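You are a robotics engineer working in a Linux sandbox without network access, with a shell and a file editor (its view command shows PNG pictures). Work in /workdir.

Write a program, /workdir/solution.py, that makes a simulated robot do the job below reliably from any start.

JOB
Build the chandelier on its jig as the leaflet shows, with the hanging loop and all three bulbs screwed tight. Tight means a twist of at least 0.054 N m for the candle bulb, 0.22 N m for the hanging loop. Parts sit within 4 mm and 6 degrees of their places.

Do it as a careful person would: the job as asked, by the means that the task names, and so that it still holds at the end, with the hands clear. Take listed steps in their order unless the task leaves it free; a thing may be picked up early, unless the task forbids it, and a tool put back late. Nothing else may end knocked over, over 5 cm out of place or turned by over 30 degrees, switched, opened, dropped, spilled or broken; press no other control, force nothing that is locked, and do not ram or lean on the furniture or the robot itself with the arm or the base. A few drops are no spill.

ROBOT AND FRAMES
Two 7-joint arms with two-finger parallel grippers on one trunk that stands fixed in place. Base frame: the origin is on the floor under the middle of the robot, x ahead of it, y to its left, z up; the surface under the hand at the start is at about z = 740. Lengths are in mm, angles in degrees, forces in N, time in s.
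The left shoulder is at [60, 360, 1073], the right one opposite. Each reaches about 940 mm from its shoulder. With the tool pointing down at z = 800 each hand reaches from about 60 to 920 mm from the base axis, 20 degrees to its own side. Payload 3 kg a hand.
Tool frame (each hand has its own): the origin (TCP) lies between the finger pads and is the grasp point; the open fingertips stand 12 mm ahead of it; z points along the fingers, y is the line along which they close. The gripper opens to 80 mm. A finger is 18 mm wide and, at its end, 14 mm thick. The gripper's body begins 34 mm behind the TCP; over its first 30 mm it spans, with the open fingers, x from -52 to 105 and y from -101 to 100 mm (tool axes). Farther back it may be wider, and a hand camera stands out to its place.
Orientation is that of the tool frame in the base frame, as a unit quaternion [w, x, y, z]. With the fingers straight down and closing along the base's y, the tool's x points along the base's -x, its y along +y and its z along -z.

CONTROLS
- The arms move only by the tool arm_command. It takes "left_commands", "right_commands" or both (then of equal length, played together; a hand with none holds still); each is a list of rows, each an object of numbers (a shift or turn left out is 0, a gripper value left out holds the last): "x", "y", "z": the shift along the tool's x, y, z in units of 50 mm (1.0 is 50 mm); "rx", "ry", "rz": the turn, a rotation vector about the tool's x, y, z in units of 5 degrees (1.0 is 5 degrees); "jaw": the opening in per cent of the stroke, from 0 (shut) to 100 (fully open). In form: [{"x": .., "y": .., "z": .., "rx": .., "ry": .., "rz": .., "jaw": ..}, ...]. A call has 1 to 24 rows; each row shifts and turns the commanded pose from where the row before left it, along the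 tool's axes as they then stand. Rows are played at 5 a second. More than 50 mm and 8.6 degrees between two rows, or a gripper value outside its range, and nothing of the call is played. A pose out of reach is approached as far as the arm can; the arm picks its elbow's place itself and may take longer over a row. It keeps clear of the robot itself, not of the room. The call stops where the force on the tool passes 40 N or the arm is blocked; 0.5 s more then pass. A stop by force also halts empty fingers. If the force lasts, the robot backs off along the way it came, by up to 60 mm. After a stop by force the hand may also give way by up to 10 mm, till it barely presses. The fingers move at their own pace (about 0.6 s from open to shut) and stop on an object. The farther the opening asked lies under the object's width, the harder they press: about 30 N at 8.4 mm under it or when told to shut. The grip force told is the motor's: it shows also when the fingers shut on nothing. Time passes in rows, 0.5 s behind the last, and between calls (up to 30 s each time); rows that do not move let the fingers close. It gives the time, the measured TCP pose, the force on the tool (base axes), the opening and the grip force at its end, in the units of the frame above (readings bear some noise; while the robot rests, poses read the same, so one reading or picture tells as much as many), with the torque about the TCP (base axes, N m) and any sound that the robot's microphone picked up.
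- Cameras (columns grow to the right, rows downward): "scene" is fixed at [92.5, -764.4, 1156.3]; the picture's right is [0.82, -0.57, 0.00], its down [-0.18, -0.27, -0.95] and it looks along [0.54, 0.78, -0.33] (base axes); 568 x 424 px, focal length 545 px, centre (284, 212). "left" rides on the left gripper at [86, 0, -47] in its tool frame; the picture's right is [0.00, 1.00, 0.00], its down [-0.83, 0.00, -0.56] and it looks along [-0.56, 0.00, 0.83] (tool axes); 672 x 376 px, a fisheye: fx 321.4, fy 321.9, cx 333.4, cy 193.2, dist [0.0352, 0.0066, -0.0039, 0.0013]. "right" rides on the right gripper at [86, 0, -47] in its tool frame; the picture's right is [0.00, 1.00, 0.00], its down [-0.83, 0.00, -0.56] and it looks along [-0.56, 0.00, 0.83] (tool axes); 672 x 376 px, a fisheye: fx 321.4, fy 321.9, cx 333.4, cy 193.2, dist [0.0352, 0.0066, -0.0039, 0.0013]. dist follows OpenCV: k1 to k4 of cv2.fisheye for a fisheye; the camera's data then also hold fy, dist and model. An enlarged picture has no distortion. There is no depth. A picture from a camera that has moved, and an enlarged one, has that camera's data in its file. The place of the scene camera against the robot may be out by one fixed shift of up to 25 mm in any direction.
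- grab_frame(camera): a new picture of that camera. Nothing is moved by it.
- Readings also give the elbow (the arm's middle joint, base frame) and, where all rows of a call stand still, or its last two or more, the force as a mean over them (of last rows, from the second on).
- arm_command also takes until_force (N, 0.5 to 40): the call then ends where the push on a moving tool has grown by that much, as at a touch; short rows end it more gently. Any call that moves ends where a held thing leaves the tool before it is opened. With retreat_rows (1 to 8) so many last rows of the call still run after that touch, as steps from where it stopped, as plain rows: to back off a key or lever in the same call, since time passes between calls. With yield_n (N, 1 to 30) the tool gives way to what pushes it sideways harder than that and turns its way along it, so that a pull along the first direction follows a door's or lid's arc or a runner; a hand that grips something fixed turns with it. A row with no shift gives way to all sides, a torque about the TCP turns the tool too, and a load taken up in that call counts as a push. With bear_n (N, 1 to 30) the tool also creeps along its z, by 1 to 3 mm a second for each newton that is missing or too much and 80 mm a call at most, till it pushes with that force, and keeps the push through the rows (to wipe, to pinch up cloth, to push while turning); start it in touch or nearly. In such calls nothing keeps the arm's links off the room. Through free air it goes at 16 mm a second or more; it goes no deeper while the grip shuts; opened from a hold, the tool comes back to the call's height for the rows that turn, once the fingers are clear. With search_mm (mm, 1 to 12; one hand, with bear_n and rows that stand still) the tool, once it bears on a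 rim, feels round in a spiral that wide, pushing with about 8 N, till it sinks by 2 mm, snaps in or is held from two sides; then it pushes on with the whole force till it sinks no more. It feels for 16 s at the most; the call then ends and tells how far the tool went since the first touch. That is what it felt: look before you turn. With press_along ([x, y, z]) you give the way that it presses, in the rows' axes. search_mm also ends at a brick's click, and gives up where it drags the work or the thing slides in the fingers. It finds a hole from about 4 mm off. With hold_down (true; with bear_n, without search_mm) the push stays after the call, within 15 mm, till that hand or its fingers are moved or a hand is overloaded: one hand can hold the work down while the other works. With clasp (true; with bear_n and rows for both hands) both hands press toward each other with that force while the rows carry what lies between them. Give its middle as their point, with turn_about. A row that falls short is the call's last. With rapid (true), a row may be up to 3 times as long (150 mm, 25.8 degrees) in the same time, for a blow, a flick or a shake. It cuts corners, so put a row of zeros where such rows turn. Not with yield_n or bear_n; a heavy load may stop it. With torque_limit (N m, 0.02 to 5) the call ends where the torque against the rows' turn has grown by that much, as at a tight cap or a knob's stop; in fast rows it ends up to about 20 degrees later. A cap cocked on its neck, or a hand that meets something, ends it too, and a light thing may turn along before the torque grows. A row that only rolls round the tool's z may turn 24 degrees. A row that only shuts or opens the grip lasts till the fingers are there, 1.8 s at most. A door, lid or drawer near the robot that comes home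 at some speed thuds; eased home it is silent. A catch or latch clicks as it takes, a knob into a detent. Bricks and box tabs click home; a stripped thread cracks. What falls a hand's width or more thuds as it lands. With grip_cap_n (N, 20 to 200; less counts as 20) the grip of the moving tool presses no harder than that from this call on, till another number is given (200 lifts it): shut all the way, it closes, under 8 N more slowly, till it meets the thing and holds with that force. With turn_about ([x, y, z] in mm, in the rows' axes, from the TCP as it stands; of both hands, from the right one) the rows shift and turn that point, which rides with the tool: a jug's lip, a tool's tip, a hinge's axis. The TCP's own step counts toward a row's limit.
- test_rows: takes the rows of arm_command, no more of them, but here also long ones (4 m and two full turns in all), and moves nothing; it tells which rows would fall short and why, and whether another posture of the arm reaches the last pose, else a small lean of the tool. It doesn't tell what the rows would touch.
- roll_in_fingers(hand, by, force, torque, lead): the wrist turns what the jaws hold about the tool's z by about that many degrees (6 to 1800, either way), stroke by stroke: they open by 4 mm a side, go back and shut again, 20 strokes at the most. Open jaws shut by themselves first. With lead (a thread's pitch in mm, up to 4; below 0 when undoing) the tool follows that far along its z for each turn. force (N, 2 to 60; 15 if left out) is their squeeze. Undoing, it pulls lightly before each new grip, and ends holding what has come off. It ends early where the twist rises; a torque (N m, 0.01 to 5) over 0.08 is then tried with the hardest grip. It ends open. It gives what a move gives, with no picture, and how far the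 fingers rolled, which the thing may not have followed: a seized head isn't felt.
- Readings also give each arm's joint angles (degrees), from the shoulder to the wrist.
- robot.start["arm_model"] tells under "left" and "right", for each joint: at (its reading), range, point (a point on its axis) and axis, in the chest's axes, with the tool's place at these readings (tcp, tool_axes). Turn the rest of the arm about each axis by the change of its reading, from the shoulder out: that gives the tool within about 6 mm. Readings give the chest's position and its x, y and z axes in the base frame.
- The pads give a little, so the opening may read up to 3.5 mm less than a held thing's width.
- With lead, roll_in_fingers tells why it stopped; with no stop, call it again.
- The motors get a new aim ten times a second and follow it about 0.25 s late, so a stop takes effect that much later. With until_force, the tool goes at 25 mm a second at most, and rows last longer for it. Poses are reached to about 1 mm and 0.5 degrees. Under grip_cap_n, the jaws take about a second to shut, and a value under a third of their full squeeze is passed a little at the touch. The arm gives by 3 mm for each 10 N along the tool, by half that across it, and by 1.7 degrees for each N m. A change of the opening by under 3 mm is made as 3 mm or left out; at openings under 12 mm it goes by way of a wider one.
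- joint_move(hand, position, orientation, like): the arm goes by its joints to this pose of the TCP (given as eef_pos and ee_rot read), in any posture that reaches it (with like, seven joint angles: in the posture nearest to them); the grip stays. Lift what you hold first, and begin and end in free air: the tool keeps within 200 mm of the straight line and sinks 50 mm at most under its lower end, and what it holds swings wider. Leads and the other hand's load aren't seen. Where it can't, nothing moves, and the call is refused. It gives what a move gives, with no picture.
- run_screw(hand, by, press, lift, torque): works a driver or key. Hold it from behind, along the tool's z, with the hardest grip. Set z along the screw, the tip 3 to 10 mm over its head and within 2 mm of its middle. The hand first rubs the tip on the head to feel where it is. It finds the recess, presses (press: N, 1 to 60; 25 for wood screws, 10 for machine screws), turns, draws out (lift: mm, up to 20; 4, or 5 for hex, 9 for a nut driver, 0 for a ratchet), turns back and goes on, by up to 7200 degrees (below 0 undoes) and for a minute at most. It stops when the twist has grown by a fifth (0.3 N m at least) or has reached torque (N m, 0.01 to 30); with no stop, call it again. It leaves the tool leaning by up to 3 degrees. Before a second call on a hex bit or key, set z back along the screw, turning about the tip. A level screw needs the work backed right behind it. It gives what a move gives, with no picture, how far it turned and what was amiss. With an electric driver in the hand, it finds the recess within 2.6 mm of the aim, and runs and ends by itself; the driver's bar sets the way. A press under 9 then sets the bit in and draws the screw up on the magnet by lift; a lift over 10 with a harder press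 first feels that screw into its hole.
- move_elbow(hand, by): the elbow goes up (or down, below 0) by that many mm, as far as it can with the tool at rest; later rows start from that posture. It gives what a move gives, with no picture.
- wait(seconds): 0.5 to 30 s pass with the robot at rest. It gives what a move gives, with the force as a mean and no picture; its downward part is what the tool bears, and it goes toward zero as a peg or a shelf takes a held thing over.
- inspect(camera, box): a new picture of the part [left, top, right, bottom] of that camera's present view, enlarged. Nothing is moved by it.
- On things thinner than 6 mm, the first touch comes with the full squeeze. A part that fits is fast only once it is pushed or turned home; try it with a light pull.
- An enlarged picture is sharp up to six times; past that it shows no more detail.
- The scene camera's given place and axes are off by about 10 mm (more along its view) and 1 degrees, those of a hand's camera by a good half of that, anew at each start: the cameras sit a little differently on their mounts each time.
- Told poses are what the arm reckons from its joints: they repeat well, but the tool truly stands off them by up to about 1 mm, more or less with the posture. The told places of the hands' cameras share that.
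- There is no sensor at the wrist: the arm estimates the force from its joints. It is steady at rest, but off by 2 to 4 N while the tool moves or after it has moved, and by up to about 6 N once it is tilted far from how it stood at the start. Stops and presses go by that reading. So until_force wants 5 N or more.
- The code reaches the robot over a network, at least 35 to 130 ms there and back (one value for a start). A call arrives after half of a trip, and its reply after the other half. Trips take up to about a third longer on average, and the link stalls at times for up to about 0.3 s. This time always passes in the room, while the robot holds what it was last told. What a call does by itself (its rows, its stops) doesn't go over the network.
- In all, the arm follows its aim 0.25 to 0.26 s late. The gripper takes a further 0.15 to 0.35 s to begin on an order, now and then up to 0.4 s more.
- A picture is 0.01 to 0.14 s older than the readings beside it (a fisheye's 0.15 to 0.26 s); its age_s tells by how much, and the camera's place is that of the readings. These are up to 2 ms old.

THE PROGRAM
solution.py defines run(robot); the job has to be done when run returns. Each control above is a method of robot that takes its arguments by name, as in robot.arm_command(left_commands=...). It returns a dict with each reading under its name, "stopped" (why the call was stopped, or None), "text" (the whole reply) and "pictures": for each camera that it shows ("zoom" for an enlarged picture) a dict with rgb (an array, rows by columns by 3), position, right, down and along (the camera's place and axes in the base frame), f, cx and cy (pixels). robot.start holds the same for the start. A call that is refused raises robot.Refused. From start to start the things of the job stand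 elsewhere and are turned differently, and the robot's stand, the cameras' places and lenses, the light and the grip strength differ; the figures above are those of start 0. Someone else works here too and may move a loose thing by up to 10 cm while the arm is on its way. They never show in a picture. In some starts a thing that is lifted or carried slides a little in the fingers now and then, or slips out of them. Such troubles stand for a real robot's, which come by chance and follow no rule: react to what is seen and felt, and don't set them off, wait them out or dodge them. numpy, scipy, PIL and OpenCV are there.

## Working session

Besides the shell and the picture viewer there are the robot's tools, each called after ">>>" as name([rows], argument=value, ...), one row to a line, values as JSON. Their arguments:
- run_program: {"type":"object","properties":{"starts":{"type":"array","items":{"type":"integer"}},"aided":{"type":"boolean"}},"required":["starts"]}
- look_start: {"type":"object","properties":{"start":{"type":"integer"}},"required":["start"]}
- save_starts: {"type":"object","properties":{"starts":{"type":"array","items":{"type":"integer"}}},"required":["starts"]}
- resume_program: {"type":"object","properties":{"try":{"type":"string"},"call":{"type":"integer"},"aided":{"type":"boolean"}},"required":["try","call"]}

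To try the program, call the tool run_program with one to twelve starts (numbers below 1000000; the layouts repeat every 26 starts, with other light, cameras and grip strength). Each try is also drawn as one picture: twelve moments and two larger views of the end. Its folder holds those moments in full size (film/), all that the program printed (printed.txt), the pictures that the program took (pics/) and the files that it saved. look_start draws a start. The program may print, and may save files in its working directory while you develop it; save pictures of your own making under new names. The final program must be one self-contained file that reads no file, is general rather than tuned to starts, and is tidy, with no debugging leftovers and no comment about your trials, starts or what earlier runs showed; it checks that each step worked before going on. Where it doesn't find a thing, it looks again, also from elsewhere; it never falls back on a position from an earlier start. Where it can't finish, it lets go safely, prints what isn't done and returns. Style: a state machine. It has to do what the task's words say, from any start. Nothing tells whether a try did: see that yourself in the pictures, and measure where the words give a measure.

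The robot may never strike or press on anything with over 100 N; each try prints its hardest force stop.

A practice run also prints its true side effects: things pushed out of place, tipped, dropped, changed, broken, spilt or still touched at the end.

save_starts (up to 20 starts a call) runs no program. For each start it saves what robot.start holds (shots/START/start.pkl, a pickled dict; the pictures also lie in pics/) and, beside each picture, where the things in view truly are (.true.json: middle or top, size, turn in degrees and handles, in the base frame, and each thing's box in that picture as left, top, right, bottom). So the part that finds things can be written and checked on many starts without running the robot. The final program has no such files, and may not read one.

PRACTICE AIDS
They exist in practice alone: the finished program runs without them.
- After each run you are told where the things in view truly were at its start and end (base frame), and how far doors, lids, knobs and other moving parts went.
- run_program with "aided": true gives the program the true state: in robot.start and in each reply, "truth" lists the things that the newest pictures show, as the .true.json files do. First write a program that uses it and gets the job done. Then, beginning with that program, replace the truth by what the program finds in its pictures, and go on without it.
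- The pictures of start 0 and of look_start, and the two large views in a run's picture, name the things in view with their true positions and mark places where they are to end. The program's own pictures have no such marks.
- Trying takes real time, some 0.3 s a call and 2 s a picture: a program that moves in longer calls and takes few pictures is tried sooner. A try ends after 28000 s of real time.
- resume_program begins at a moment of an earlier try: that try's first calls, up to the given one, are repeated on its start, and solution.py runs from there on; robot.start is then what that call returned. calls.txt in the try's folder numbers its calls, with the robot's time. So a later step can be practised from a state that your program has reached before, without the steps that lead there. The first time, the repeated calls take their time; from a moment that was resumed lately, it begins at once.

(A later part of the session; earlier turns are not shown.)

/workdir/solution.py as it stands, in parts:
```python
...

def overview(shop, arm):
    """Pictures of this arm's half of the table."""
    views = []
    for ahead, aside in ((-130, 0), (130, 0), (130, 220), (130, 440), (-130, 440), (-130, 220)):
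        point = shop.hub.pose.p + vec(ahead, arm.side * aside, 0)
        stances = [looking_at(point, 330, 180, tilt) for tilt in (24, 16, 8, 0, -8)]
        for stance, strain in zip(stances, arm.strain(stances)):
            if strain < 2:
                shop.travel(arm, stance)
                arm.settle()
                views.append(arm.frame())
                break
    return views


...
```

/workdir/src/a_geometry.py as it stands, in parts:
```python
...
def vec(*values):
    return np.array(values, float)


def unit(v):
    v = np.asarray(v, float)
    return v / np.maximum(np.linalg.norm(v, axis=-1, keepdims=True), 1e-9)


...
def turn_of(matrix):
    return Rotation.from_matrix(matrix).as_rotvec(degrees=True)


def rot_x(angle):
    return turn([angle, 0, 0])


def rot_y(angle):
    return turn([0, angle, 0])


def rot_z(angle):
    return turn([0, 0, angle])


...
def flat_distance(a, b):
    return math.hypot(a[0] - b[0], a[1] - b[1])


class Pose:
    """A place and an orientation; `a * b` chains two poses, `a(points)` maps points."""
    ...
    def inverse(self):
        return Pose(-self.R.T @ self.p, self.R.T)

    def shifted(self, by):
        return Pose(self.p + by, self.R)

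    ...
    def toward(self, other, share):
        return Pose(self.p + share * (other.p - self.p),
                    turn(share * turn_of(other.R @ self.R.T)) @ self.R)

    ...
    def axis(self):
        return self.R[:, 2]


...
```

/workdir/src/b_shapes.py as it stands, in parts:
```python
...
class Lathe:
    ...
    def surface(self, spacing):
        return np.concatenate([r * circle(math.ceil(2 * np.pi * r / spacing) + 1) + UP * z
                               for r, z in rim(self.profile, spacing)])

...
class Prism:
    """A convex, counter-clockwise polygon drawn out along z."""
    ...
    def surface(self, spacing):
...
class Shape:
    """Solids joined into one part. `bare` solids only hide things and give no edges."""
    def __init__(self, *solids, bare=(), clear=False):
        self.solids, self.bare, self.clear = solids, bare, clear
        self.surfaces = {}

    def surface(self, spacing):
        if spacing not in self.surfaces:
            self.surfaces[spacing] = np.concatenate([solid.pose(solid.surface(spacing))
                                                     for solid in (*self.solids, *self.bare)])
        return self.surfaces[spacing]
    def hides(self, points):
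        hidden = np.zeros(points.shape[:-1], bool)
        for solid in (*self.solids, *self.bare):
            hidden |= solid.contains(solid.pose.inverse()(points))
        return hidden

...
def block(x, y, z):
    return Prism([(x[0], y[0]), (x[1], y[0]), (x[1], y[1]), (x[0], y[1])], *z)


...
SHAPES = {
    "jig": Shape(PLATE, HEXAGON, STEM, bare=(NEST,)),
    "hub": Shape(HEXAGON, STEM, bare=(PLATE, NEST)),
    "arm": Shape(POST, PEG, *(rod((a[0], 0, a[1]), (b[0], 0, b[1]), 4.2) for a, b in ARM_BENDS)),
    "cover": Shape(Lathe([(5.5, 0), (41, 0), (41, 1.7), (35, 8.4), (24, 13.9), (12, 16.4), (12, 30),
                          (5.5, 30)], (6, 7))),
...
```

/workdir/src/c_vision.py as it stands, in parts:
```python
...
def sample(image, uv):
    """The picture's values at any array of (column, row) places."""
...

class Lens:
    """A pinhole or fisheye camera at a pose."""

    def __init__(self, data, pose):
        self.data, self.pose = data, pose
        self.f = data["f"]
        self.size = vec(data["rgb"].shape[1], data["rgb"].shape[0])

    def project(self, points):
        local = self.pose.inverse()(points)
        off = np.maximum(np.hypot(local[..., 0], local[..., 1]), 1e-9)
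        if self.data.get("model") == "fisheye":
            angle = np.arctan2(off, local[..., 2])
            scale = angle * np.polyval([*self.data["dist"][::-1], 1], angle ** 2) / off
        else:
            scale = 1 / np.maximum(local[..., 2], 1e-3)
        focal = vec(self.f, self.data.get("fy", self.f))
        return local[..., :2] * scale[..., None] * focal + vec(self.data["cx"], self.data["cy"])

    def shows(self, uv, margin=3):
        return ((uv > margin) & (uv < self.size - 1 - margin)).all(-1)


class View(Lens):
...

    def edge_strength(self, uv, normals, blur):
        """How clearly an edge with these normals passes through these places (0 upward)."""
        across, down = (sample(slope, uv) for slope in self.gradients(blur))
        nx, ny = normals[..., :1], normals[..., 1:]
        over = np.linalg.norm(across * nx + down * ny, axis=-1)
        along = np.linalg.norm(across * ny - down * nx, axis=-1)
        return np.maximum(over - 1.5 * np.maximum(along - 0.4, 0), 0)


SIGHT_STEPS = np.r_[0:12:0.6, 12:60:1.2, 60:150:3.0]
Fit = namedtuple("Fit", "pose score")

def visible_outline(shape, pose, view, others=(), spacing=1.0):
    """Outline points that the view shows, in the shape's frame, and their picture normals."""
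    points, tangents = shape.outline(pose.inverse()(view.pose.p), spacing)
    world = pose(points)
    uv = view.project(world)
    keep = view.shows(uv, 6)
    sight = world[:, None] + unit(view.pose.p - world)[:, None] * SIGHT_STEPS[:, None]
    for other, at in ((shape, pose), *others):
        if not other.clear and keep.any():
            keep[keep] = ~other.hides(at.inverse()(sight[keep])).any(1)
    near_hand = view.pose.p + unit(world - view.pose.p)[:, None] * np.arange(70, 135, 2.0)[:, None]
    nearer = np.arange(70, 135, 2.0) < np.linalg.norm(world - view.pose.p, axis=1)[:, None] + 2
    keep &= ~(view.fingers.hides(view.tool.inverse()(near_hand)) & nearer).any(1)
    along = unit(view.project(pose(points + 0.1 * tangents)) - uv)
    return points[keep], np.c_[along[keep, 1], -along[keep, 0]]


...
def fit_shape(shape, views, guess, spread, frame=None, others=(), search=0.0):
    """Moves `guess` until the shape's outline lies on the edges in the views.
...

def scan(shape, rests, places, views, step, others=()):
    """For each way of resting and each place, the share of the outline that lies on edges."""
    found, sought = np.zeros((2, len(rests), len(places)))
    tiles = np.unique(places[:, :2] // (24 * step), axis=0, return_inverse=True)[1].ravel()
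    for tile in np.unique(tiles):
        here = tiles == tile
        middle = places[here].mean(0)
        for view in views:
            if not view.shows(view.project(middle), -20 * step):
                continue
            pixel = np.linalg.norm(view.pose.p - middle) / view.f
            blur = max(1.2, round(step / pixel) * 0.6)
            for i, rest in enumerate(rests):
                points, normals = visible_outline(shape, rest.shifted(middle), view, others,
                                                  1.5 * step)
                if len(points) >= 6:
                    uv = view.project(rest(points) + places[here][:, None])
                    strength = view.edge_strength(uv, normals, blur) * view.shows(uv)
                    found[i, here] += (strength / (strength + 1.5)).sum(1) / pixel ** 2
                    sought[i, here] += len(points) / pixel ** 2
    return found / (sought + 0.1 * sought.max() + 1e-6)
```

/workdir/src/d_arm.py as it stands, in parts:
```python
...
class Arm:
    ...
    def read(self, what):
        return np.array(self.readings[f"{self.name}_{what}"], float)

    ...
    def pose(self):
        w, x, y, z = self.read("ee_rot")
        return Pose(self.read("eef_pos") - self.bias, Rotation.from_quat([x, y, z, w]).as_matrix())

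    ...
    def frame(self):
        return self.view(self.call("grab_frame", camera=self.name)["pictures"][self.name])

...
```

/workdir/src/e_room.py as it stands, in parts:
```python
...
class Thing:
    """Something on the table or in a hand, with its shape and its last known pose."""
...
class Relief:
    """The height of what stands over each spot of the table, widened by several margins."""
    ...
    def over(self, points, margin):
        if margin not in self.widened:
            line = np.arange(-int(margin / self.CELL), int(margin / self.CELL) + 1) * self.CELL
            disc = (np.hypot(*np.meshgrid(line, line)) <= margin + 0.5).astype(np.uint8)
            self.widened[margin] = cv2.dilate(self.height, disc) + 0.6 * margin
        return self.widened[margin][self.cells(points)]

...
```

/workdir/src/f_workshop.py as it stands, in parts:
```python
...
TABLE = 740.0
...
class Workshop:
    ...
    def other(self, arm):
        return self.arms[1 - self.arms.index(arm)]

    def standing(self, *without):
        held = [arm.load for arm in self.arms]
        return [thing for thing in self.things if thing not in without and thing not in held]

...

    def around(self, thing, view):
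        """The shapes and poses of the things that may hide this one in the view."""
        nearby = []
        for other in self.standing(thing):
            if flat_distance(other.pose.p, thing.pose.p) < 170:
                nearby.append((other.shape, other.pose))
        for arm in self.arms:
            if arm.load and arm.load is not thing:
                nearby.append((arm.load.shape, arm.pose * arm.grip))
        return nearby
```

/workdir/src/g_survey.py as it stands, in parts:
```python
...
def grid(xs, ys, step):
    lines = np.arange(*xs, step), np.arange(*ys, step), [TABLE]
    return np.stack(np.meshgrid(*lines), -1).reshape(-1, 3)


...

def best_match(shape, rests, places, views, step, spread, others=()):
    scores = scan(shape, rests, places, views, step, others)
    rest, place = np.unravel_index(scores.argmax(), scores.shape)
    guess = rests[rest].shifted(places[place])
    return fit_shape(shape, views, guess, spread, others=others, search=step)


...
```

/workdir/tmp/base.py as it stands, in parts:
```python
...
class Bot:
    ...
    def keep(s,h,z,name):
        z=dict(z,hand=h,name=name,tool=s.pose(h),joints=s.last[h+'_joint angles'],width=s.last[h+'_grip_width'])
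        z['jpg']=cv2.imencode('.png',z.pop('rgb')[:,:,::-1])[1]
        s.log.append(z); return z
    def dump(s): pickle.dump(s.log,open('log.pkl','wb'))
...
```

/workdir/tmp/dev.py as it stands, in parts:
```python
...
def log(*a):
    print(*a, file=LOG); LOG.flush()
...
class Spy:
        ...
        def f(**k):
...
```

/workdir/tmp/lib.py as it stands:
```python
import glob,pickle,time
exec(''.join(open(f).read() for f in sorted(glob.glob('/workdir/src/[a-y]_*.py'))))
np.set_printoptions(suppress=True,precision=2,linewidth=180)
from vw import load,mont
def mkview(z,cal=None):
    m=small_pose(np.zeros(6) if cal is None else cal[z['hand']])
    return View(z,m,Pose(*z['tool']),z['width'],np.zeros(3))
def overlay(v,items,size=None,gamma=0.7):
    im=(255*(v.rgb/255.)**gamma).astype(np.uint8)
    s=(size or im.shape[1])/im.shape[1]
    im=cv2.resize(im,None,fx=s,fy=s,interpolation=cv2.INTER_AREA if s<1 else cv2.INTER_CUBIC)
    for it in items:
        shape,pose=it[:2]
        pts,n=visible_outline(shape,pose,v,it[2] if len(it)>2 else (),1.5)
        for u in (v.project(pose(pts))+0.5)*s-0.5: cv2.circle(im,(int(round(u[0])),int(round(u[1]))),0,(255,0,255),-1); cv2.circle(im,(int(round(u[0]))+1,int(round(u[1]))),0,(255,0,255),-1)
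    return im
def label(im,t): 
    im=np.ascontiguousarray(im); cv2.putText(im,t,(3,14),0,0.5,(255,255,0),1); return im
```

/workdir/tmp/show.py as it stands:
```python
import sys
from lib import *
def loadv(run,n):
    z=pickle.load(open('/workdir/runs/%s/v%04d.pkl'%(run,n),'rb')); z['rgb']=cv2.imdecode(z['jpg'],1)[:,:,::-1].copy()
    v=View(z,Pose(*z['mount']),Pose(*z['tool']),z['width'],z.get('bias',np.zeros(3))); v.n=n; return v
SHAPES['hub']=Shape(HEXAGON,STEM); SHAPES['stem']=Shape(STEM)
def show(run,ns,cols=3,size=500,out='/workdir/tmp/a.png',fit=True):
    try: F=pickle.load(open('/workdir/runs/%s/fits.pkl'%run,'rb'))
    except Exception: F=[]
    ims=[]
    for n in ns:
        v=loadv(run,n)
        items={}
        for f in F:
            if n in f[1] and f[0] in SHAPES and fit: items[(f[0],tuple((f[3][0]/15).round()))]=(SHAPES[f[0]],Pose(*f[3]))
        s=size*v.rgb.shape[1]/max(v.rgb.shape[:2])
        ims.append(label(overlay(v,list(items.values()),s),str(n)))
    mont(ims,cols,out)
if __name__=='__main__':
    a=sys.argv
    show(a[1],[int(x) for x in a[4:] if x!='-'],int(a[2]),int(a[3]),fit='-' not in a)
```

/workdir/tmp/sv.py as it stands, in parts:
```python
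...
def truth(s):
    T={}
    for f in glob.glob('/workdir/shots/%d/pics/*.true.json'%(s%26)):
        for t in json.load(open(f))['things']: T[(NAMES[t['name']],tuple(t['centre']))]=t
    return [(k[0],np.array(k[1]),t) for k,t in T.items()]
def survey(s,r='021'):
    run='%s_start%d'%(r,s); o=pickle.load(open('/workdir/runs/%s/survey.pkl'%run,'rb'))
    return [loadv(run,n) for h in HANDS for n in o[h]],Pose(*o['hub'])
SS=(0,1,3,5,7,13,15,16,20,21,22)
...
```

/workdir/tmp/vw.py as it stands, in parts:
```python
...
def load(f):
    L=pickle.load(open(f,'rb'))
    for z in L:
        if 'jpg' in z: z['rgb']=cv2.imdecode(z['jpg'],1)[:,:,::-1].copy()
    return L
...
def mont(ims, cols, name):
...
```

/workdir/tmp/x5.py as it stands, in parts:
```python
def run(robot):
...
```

View /workdir/tmp/a.png

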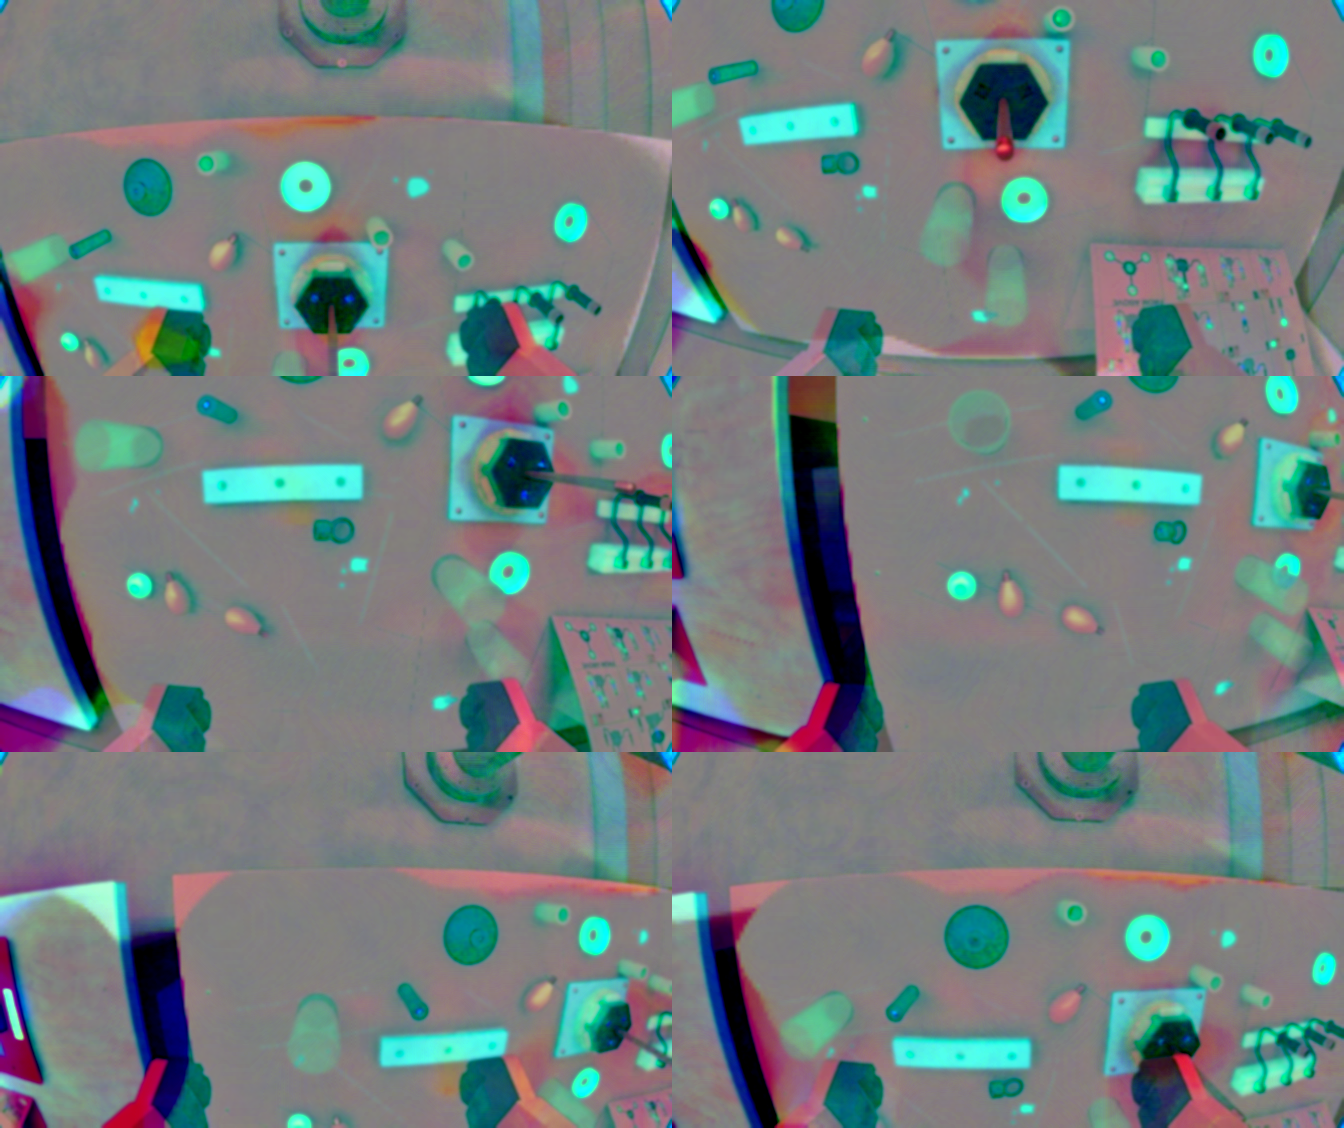

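```bash
cd /workdir && python3 - <<'E'
p='/workdir/src/b_shapes.py'; s=open(p).read()
s=s.replace('''        self.surfaces = {}

''','''        self.surfaces = {}
        points = self.surface(8)
        self.middle = (points.min(0) + points.max(0)) / 2
        self.radius = np.linalg.norm(points - self.middle, axis=1).max()

''')
s=s.replace('''    "arm": Shape(''','''    "rack": Shape(block((-117, -83), (-97, 97), (0, 38)), block((-38, -18), (-97, 97), (0, 8))),
    "strip": Shape(block((-20, 20), (-95, 95), (0, 15))),
    "leaflet": Shape(Prism([(0, -210), (2, -210), (2, 210), (0, 210)], 0, 300, Pose(R=rot_y(28)))),
    "arm": Shape(''')
open(p,'w').write(s)
p='/workdir/src/c_vision.py'; s=open(p).read()
s=s.replace('''    for other, at in ((shape, pose), *others):
        if not other.clear and keep.any():
            keep[keep] = ~other.hides(at.inverse()(sight[keep])).any(1)
''','''    for other, at in ((shape, pose), *others):
        offset = at(other.middle) - world
        along = np.clip((offset * toward).sum(1, keepdims=True), 0, None)
        near = keep & (np.linalg.norm(offset - along * toward, axis=1) < other.radius)
        if not other.clear and near.any():
            keep[near] = ~other.hides(at.inverse()(sight[near])).any(1)
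''')
s=s.replace('''    sight = world[:, None] + unit(view.pose.p - world)[:, None] * SIGHT_STEPS[:, None]
''','''    toward = unit(view.pose.p - world)
    sight = world[:, None] + toward[:, None] * SIGHT_STEPS[:, None]
''')
s=s.replace("view.pose.p + unit(world - view.pose.p)[:, None] * np.arange(70, 135, 2.0)[:, None]","view.pose.p - toward[:, None] * FINGER_STEPS[:, None]")
s=s.replace("nearer = np.arange(70, 135, 2.0) <","nearer = FINGER_STEPS <")
s=s.replace("60:150:3.0]\n","60:250:4.0]\nFINGER_STEPS = np.arange(70, 135, 2.0)\n")
s=s.replace('''    def edge_strength(''','''    def shows_material(self, material, uv):
        """Whether a material's colour, judged against the table's, is seen near these places."""
        if material not in self.cache:
            small = cv2.resize(self.rgb, None, fx=0.25, fy=0.25, interpolation=cv2.INTER_AREA)
            table = cv2.resize(cv2.medianBlur(small, 31), self.rgb.shape[1::-1])
            ratio = (cv2.GaussianBlur(self.rgb, (0, 0), 1.5) + 6.0) / (table + 6.0)
            red, green, blue = np.log(ratio).transpose(2, 0, 1)
            mask = MATERIALS[material](green, green - blue, red - green).astype(np.uint8)
            mask = cv2.erode(mask, np.ones((2, 2), np.uint8))
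            self.cache[material] = cv2.dilate(mask, np.ones((17, 17), np.uint8))
        return sample(self.cache[material], uv) > 0

    def edge_strength(''')
s=s.replace('''class Lens:''','''# Each material's test on the logarithms of brightness, yellowness and redness.
MATERIALS = {
    "black": lambda bright, yellow, red: (bright < -0.8) & (yellow < 0.3),
    "brass": lambda bright, yellow, red: yellow > 0.36,
    "wood": lambda bright, yellow, red: (yellow > 0.14) & (red > 0.05),
    "cream": lambda bright, yellow, red: (yellow > 0.04) & (yellow < 0.25) & (red < 0.1),
    "white": lambda bright, yellow, red: bright > 0.08,
}


class Lens:''')
a=s.index('def scan')
s=s[:a]+'''def nearest_views(views, point, count):
    showing = [view for view in views if view.shows(view.project(point), -25)]
    return sorted(showing, key=lambda view: np.linalg.norm(view.pose.p - point))[:count]


def scan(shape, rests, places, views, step):
    """For each way of resting and each place, the share of the outline that lies on edges."""
    scores = np.zeros((len(rests), len(places)))
    tiles = np.unique(places[:, :2] // (24 * step), axis=0, return_inverse=True)[1].ravel()
    for tile in np.unique(tiles):
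        here = places[tiles == tile]
        middle = here.mean(0)
        for i, rest in enumerate(rests):
            found, sought = 0.0, 20.0
            for view in nearest_views(views, middle, 6):
                pixel = np.linalg.norm(view.pose.p - middle) / view.f
                points, normals = visible_outline(shape, rest.shifted(middle), view, (), 1.5 * step)
                if len(points):
                    uv = view.project(rest(points) + here[:, None])
                    strength = view.edge_strength(uv, normals, 0.6 * max(2, round(step / pixel)))
                    found += (view.shows(uv) * strength / (strength + 1.5)).sum(1)
                    sought += len(points)
            scores[i, tiles == tile] = found / sought
    return scores
'''
open(p,'w').write(s)
p='/workdir/src/g_survey.py'; s=open(p).read()
s=s.replace('''def best_match(shape, rests, places, views, step, spread, others=()):
    scores = scan(shape, rests, places, views, step, others)''','''def best_match(shape, rests, places, views, step, spread):
    scores = scan(shape, rests, places, views, step)''').replace("spread, others=others, search=step)","spread, search=step)")
open(p,'w').write(s)
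E
cd tmp; cat > t7.py <<'E'
from sv import *
from opt import refine
def leaf(x): return Shape(Prism([(0,-x[0]),(2,-x[0]),(2,x[0]),(0,x[0])],0,x[1],Pose((0,0,x[3]),rot_y(x[2]))))
ims=[];G=[]
for s in SS:
    V,hub=survey(s); t=time.time(); sh=leaf([210,300,28,0])
    places=grid((hub.p[0]+150,hub.p[0]+400),(hub.p[1]+150,hub.p[1]+500),8)
    rests=[Pose(R=rot_z(y)) for y in range(-21,22,3)]
    S=scan(sh,rests,places,V,8); i,j=np.unravel_index(S.argmax(),S.shape)
    W=nearest_views(V,places[j],6); f=fit_shape(sh,W,rests[i].shifted(places[j]),[8,8,3,0,2,3])
    print(s,f.pose.p-hub.p,turn_of(f.pose.R),'%.2f %.2f %.1fs'%(S.max(),f.score,time.time()-t))
    ims.append(overlay(V[2],[(sh,f.pose)],500))
mont(ims,3,'a.png')
E
python3 t7.py
```

```text
0 [242.32 338.53   2.96] [-0.04  0.76 -5.14] 0.51 0.80 2.2s
1 [222.7  280.28   4.96] [ -0.15   1.14 -15.98] 0.35 0.81 2.2s
3 [245.21 297.85   5.89] [0.09 1.63 6.55] 0.48 0.90 1.9s
5 [269.45 199.37   3.37] [0.   1.41 0.78] 0.43 0.73 2.3s
7 [164.8  355.29   4.79] [-0.12  1.59 -6.98] 0.39 0.70 2.4s
13 [220.97 266.95   3.85] [-0.03  1.14 -2.32] 0.47 0.86 2.2s
15 [230.49 240.18   3.44] [ 0.    1.06 -1.29] 0.45 0.87 2.4s
16 [232.07 332.06   5.13] [-0.07  1.34 -6.41] 0.50 0.87 2.5s
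20 [230.63 307.22   2.86] [ 0.06  0.56 12.63] 0.50 0.87 2.5s
21 [213.72 271.33   4.23] [ 0.13  1.21 12.97] 0.48 0.90 2.4s
22 [235.14 326.3    3.07] [ -0.13   1.25 -11.6 ] 0.43 0.69 2.5s
```

View /workdir/tmp/a.png

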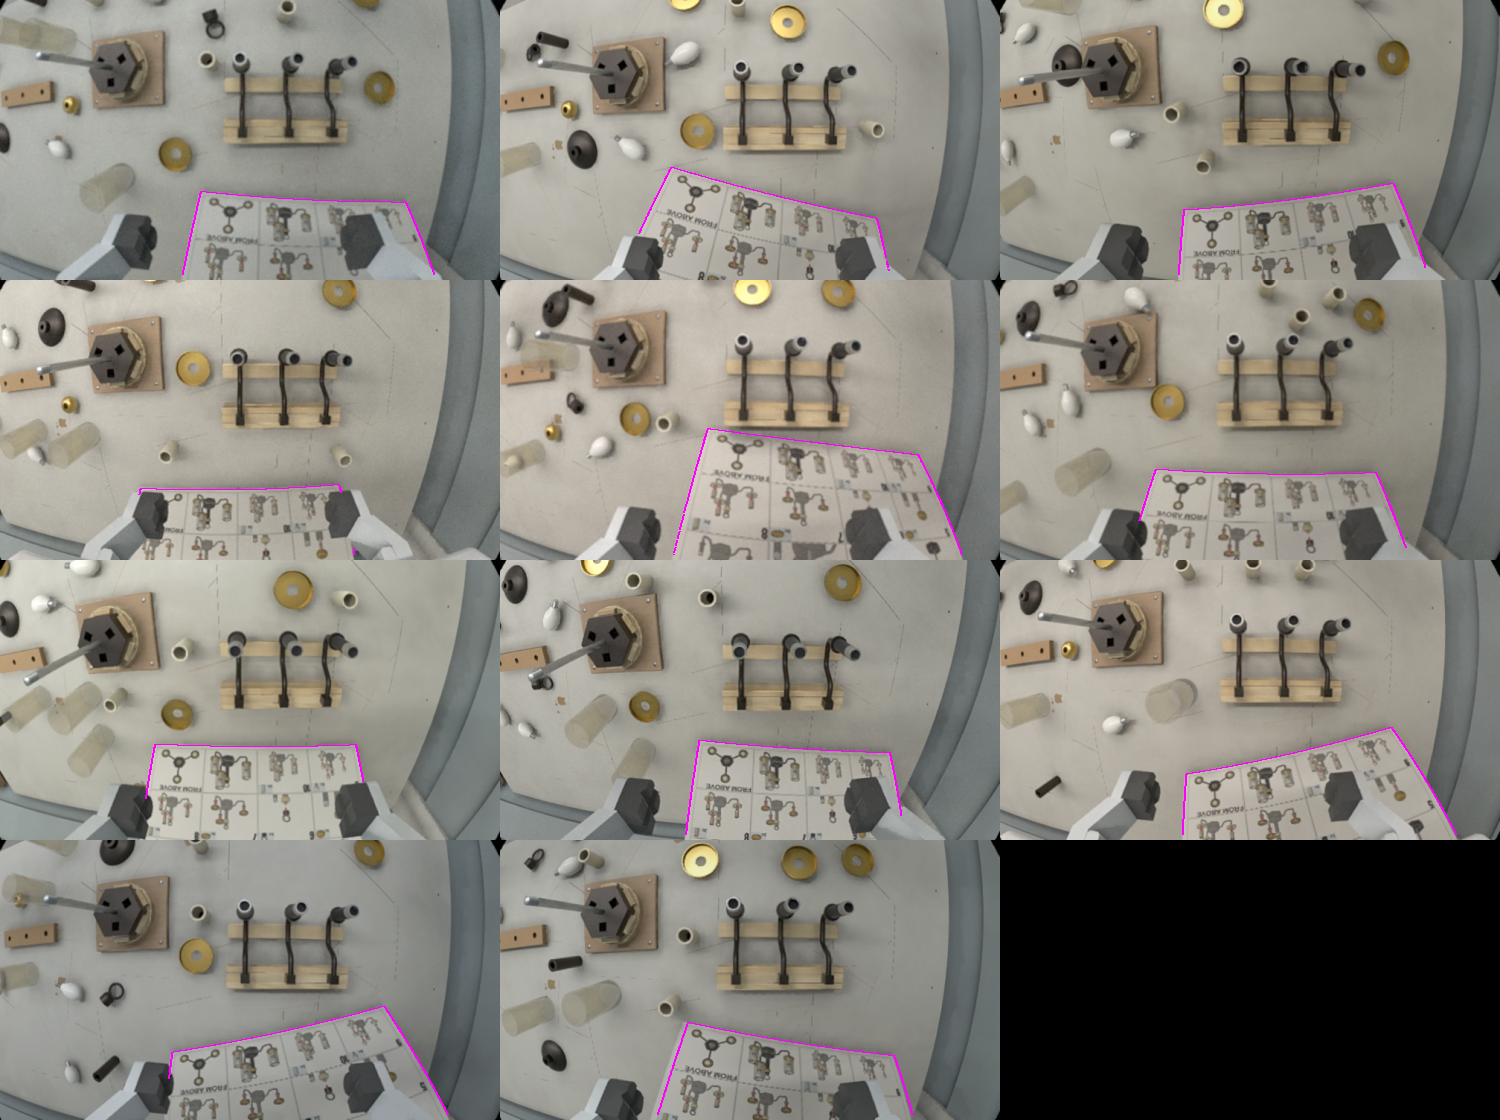

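```bash
cd /workdir && python3 - <<'E'
p='/workdir/src/b_shapes.py'; s=open(p).read()
s=s.replace('''Shape(Prism([(0, -210), (2, -210), (2, 210), (0, 210)], 0, 300, Pose(R=rot_y(28)))),''','''Shape(Prism([(0, -210), (2, -210), (2, 210), (0, 210)], 4, 305, Pose(R=rot_y(29.5)))),''')
open(p,'w').write(s)
p='/workdir/src/g_survey.py'; s=open(p).read()
a=s.index('def overview')
s=s[:a].rstrip('\n')+'\n'
open('/workdir/src/g_calibration.py','w').write(s)
E
cat > src/g_survey.py <<'E'
# ---------------------------------------------------------------------------------------------
# Finding the parts and what else stands on the table
# ---------------------------------------------------------------------------------------------

# How a thing looks: how many there are, its material and a point that shows it, its ways of
# resting (as laid out, and after a fall), and how finely it is searched for.
Look = namedtuple("Look", "count material probe laid fallen step")


def turned_round(tipped, step, span=360):
    return [rot_z(yaw) @ tipped for yaw in range(-span // 2, span // 2, step)]


UPRIGHT, TIPPED = [np.eye(3)], turned_round(rot_y(90), 10, 180)
LOOKS = {
    "leaflet": Look(1, "white", (10, 0, 20), turned_round(np.eye(3), 3, 72), [], 8),
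    "rack": Look(1, "wood", (-100, 0, 38), turned_round(np.eye(3), 5), [], 5),
    "strip": Look(1, "wood", (0, 0, 15), turned_round(np.eye(3), 5, 180), [], 5),
    "arm": Look(3, "black", (0, 0, 60), [],
                turned_round(rot_x(90), 8) + turned_round(rot_x(-90), 8), 4),
    "cover": Look(1, "black", (0, 0, 16), UPRIGHT, [], 3),
    "cup": Look(3, "brass", (19, 0, 2), UPRIGHT, [], 3),
    "collar": Look(1, "brass", (0, 0, 12), UPRIGHT, TIPPED, 3),
    "column": Look(1, "black", (0, 0, 37), UPRIGHT, TIPPED, 3),
    "loop": Look(1, "black", (0, 0, 16), turned_round(rot_y(107), 15), UPRIGHT, 3),
    "bulb": Look(3, "white", (0, 0, 42), turned_round(rot_y(95), 15), [], 3),
    "sleeve": Look(3, "cream", (0, 0, 25), UPRIGHT, TIPPED, 3),
    "shade": Look(3, "cream", (0, 0, 55), UPRIGHT, TIPPED, 3),
}
RACK_SLOTS = [Pose((0, y, 8)) for y in (-70, 0, 70)]
FOUND = 0.4


def resting(kind, rotation):
    """The thing's pose when it rests on z = 0 in this way, with its probe over the origin."""
    probe = rotation @ LOOKS[kind].probe
    lowest = (SHAPES[kind].surface(2.5) @ rotation.T)[:, 2].min()
    return Pose((-probe[0], -probe[1], -lowest if rotation[2, 2] < 0.9 else 0), rotation)


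def likely_places(kind, rest, places, views):
    """The places where most of the views show the thing's material."""
    probes = places + rest(LOOKS[kind].probe)
    votes = np.zeros(len(places))
    for view in views:
        uv = view.project(probes)
        shown = view.shows(uv) & (np.linalg.norm(probes - view.pose.p, axis=1) < 620)
        votes += shown * (view.shows_material(LOOKS[kind].material, uv) - 0.45)
    return places[votes > 0.5]


def refit(shop, thing, views, slack):
    """Fits a thing that rests on the table to the views, from a guess up to `slack` mm off."""
    middle = thing.pose(thing.shape.middle)
    if thing.pose.axis[2] < 0.9:
        spread = [slack, slack, 1.5, 5, 5, 8]
    else:
        spread = [slack, slack, 0.7, 0, 0, 0 if LOOKS[thing.kind].laid is UPRIGHT else 3]
    return fit_shape(thing.shape, nearest_views(views, middle, 6), thing.pose, spread, Pose(middle),
                     shop.around(thing), slack)


def find(shop, kind, count, views, places, fallen=False):
    """Up to `count` things of a kind at these places of the table; the clearest come first."""
    look, found = LOOKS[kind], []
    places = places[shop.is_bare(places)]
    for rotations in (look.laid, look.fallen if fallen else []):
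        rests = [resting(kind, rotation) for rotation in rotations]
        likely = likely_places(kind, rests[0], places, views) if rests else []
        if len(likely):
            scores = scan(SHAPES[kind], rests, likely, views, look.step)
            for _ in range(count + 2):
                rest, place = np.unravel_index(scores.argmax(), scores.shape)
                if scores[rest, place] > 0.12:
                    guess = Thing(kind, rests[rest].shifted(likely[place]))
                    found.append(refit(shop, guess, views, look.step))
                    scores[:, np.linalg.norm(likely - likely[place], axis=1) < 25] = 0
    things = []
    for fit in sorted(found, key=lambda fit: -fit.score):
        apart = all(flat_distance(fit.pose(look.probe), thing.pose(look.probe)) > 30
                    for thing in things)
        if fit.score > FOUND and apart:
            things.append(Thing(kind, fit.pose))
    return things[:count]


def racked_arms(shop, views):
    found = []
    for rack in shop.of_kind("rack"):
        for slot in RACK_SLOTS:
            fit = refit(shop, Thing("arm", rack.pose * slot), views, 3)
            if fit.score > FOUND and all(flat_distance(fit.pose.p, other.pose.p) > 30
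                                         for other in shop.of_kind("arm")):
                found.append(Thing("arm", fit.pose))
    return found


def table_places(shop, step):
    x, y, _ = shop.hub.pose.p
    return grid((x - 280, x + 400), (y - 660, y + 620), step)


def overview(shop, arm, shift=0.0, azimuth=180.0):
    """Pictures of this arm's half of the table."""
    frames = []
    for ahead, aside in ((150, 0), (150, 220), (150, 440), (-130, 440), (-130, 220)):
        point = shop.hub.pose.p + vec(ahead + shift, arm.side * (aside - abs(shift)), 0)
        if visit(shop, arm, point, 330, azimuth, 22):
            frames.append(arm.frame())
    return frames


def take_stock(shop, views, fallen):
    """Adds what the views show of the things not yet known; returns the kinds still missing."""
    for kind, look in LOOKS.items():
        if kind == "arm" and len(shop.of_kind(kind)) < look.count:
            shop.things += racked_arms(shop, views)
        missing = look.count - len(shop.of_kind(kind))
        if missing:
            shop.things += find(shop, kind, missing, views, table_places(shop, look.step), fallen)
    return [kind for kind, look in LOOKS.items() if len(shop.of_kind(kind)) < look.count]
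E
python3 - <<'E'
p='/workdir/src/f_workshop.py'; s=open(p).read()
a=s.index('    def around')
s=s[:a]+'''    def around(self, thing):
        """The shapes and poses of the things that may hide this one."""
        held = [(arm.load.shape, arm.pose * arm.grip) for arm in self.arms
                if arm.load and arm.load is not thing]
        return held + [(other.shape, other.pose) for other in self.standing(thing)]

    def of_kind(self, kind):
        return [thing for thing in self.things if thing.kind == kind]

    def is_bare(self, places):
        """Whether no known thing takes up the table at these places."""
        clouds = [thing.surface(2.5) for thing in self.standing()]
        low = [cloud if thing.kind == "leaflet" else cloud[cloud[:, 2] < TABLE + 20]
               for thing, cloud in zip(self.standing(), clouds)]
        return Relief(TABLE, low).over(places, 2.5) < TABLE
'''
open(p,'w').write(s)
p='/workdir/src/g_survey.py'; s=open(p).read()
s=s.replace('"leaflet": Look(1, "white", (10, 0, 20)','"leaflet": Look(1, "white", (10, 0, 20)')
open(p,'w').write(s)
E
cd tmp; cat > t8.py <<'E'
from sv import *
import sys
_r=refit; SC=[]
def refit(shop,thing,views,slack):
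    f=_r(shop,thing,views,slack); SC.append((thing.kind,f.score)); return f
import lib; lib.refit=refit
class Fake: start=pickle.load(open('../shots/0/start.pkl','rb'))
ims=[]
for s in [int(a) for a in sys.argv[1:]]:
    V,hub=survey(s); shop=Workshop(Fake); shop.hub=Thing('hub',hub); shop.things=[shop.hub]; t=time.time(); SC.clear()
    miss=take_stock(shop,V,False); err=[]
    for k,c,_ in truth(s):
        d=min([flat_distance(c,x.pose(x.shape.middle)) for x in shop.of_kind(k)]+[999]); err.append(d)
        if d>5: print('   BAD',k,c,d)
    print(s,'missing',miss,'maxerr %.1f'%max(err),'%.0fs'%(time.time()-t),' '.join(k+':'+','.join('%d'%(100*x) for x in sorted([x for kk,x in SC if kk==k])[::-1]) for k in LOOKS))
    pickle.dump([(t.kind,t.pose.p,t.pose.R) for t in shop.things],open('stock%d.pkl'%s,'wb'))
    ims+=[overlay(V[i],[(t.shape,t.pose) for t in shop.things],760) for i in (0,8)]
mont(ims[:8],2,'a%s.png'%sys.argv[1])
E
(python3 t8.py 0 1 3 5 7 13 > o1.txt 2>&1 &) ; python3 t8.py 15 16 20 21 22; sleep 30; cat o1.txt
```

```text
Still running in the background as job /tmp/bash_jobs.1000/0d0b411a4e64 (pid 3566).
```

```bash
cat /tmp/bash_jobs.1000/0d0b411a4e64/stdout /workdir/tmp/o1.txt; ps aux | grep t8 | head -3; ls -la /workdir/tmp/stock*
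```

```text
agent     3711  0.0  0.0   4320  2636 ?        S    18:00   0:00 grep t8
-rw-r--r-- 1 agent agent 3962 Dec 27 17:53 /workdir/tmp/stock0.pkl
-rw-r--r-- 1 agent agent 3638 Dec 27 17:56 /workdir/tmp/stock1.pkl
-rw-r--r-- 1 agent agent 3962 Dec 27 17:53 /workdir/tmp/stock15.pkl
-rw-r--r-- 1 agent agent 3962 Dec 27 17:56 /workdir/tmp/stock16.pkl
-rw-r--r-- 1 agent agent 3962 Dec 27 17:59 /workdir/tmp/stock20.pkl
-rw-r--r-- 1 agent agent 3962 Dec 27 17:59 /workdir/tmp/stock3.pkl
```

```bash
pkill -f t8.py; cd /workdir/tmp; cat > t9.py <<'E'
from sv import *
import lib
_s=scan
def scan(shape,rests,places,views,step):
    print([k for k in SHAPES if SHAPES[k] is shape],len(rests),len(places),len(np.unique(places[:,:2]//(24*step),axis=0))); return np.zeros((len(rests),len(places)))
lib.scan=scan
class Fake: start=pickle.load(open('../shots/0/start.pkl','rb'))
V,hub=survey(0); shop=Workshop(Fake); shop.hub=Thing('hub',hub); shop.things=[shop.hub]
take_stock(shop,V,False)
import cProfile,pstats
P=grid((400,470),(60,130),3); R=[resting('bulb',r) for r in LOOKS['bulb'].laid]
cProfile.run("_s(SHAPES['bulb'],R,P,V,3)",'prof'); pstats.Stats('prof').sort_stats('cumtime').print_stats(14)
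ims=[]
for m in MATERIALS: V[0].shows_material(m,np.zeros((1,2))); ims.append(V[0].rgb//2+V[0].cache[m][...,None]*np.array([100,0,100],np.uint8))
mont(ims,2,'a.png')
E
python3 t9.py | cut -c1-150 | grep -v '^$'
```

```text
['leaflet'] 24 3301 29
['rack'] 72 2777 27
['strip'] 36 3155 26
['cover'] 1 9364 66
['cup'] 1 2228 14
['collar'] 1 2303 15
['column'] 1 10873 76
['loop'] 24 9102 68
['bulb'] 24 23759 124
['sleeve'] 1 18122 107
['shade'] 1 16315 116
Sun Dec 27 18:00:21 2026    prof
         1663113 function calls in 1.896 seconds
   Ordered by: cumulative time
   List reduced from 162 to 14 due to restriction <14>
   ncalls  tottime  percall  cumtime  percall filename:lineno(function)
        1    0.000    0.000    1.896    1.896 {built-in method builtins.exec}
        1    0.000    0.000    1.896    1.896 <string>:1(<module>)
        1    0.038    0.038    1.896    1.896 <string>:554(scan)
      576    0.083    0.000    1.406    0.002 <string>:438(visible_outline)
      576    0.037    0.000    0.938    0.002 <string>:257(outline)
      576    0.115    0.000    0.856    0.001 <string>:177(outline)
     1081    0.009    0.000    0.264    0.000 <string>:251(hides)
    10052    0.066    0.000    0.262    0.000 <string>:134(dotted)
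      505    0.059    0.000    0.249    0.000 <string>:424(edge_strength)
    21812    0.187    0.000    0.187    0.000 {method 'reduce' of 'numpy.ufunc' objects}
     6336    0.023    0.000    0.180    0.000 <string>:146(circle)
     2809    0.101    0.000    0.174    0.000 <string>:373(project)
```

View /workdir/tmp/a.png

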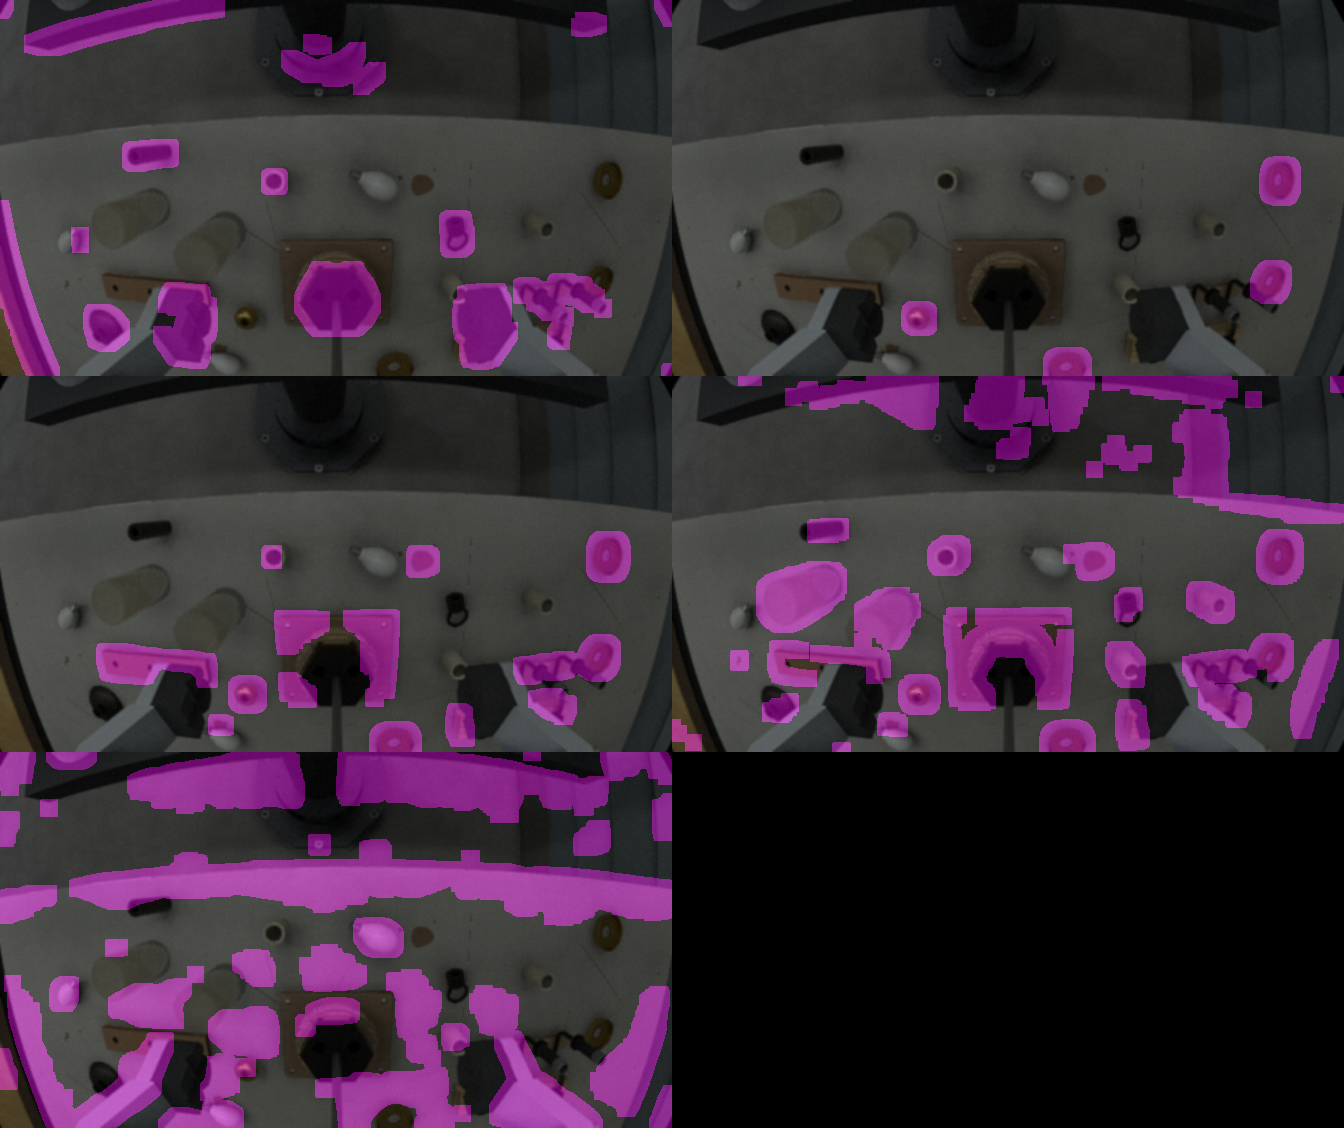

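```bash
cd /workdir && python3 - <<'E'
p='/workdir/src/c_vision.py'; s=open(p).read()
s=s.replace('''            table = cv2.resize(cv2.medianBlur(small, 31), self.rgb.shape[1::-1])
''','''            small = cv2.morphologyEx(cv2.blur(small, (3, 3)), cv2.MORPH_CLOSE, np.ones((15, 15)))
            table = cv2.resize(cv2.medianBlur(small, 25), self.rgb.shape[1::-1])
''')
s=s.replace('''            mask = cv2.erode(mask, np.ones((2, 2), np.uint8))
            self.cache[material] = cv2.dilate(mask, np.ones((17, 17), np.uint8))''','''            self.cache[material] = cv2.dilate(cv2.erode(mask, np.ones((3, 3))), np.ones((13, 13)))''')
s=s.replace('(yellow > 0.04) & (yellow < 0.25) & (red < 0.1),','(abs(yellow - 0.13) < 0.095) & (red < 0.1) & (bright > -1),')
s=s.replace('bright > 0.08,','bright > 0.05,')
s=s.replace('''                    sought += len(points)
''','''                    sought += len(points)
                    if sought > 100 and found.max() < 0.17 * sought:
                        break
''')
open(p,'w').write(s)
p='/workdir/src/g_survey.py'; s=open(p).read()
s=s.replace('"leaflet": Look(1, "white", (10, 0, 20)','"leaflet": Look(1, None, (0, 0, 0)')
s=s.replace('''    probes = places + rest(LOOKS[kind].probe)
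''','''    if LOOKS[kind].material is None:
        return places[places[:, 0] > places[:, 0].mean()]
    probes = places + rest(LOOKS[kind].probe)
''')
s=s.replace("votes > 0.5]","votes > 0.6]")
open(p,'w').write(s)
E
cd tmp; python3 t9.py | head -11 | tr '\n' ' '; timeout 280 python3 -u t8.py 0 1
```

```text
['leaflet'] 24 6720 16 ['rack'] 72 1649 25 ['strip'] 36 2111 24 ['cover'] 1 6475 56 ['cup'] 1 1752 14 ['collar'] 1 1811 14 ['column'] 1 8024 59 ['loop'] 24 6219 52 ['bulb'] 24 8405 77 ['sleeve'] 1 8691 79 ['shade'] 1 7024 75    BAD arm [617. 260. 803.] 999
   BAD arm [617. 330. 803.] 999
   BAD arm [617. 400. 803.] 999
0 missing ['rack', 'arm'] maxerr 999.0 73s leaflet:80,50,32 rack:32,28,26 strip:82,62,61 arm: cover:73,31,24 cup:65,61,55,22,19 collar:63,33,27 column:74,40,38 loop:69,34,24 bulb:66,65,64,35,27 sleeve:62,62,57,29,25 shade:72,66,53,28,27
1 missing ['leaflet'] maxerr 1.7 86s leaflet:30,28,19 rack:52,37,32 strip:87,65,65 arm:60,59,58 cover:74,34,22 cup:76,70,70,22,19 collar:70,30,27 column:81,49,43 loop:79,28,24 bulb:66,65,62,33,33 sleeve:76,73,71,35,26 shade:70,68,66,35,33
```

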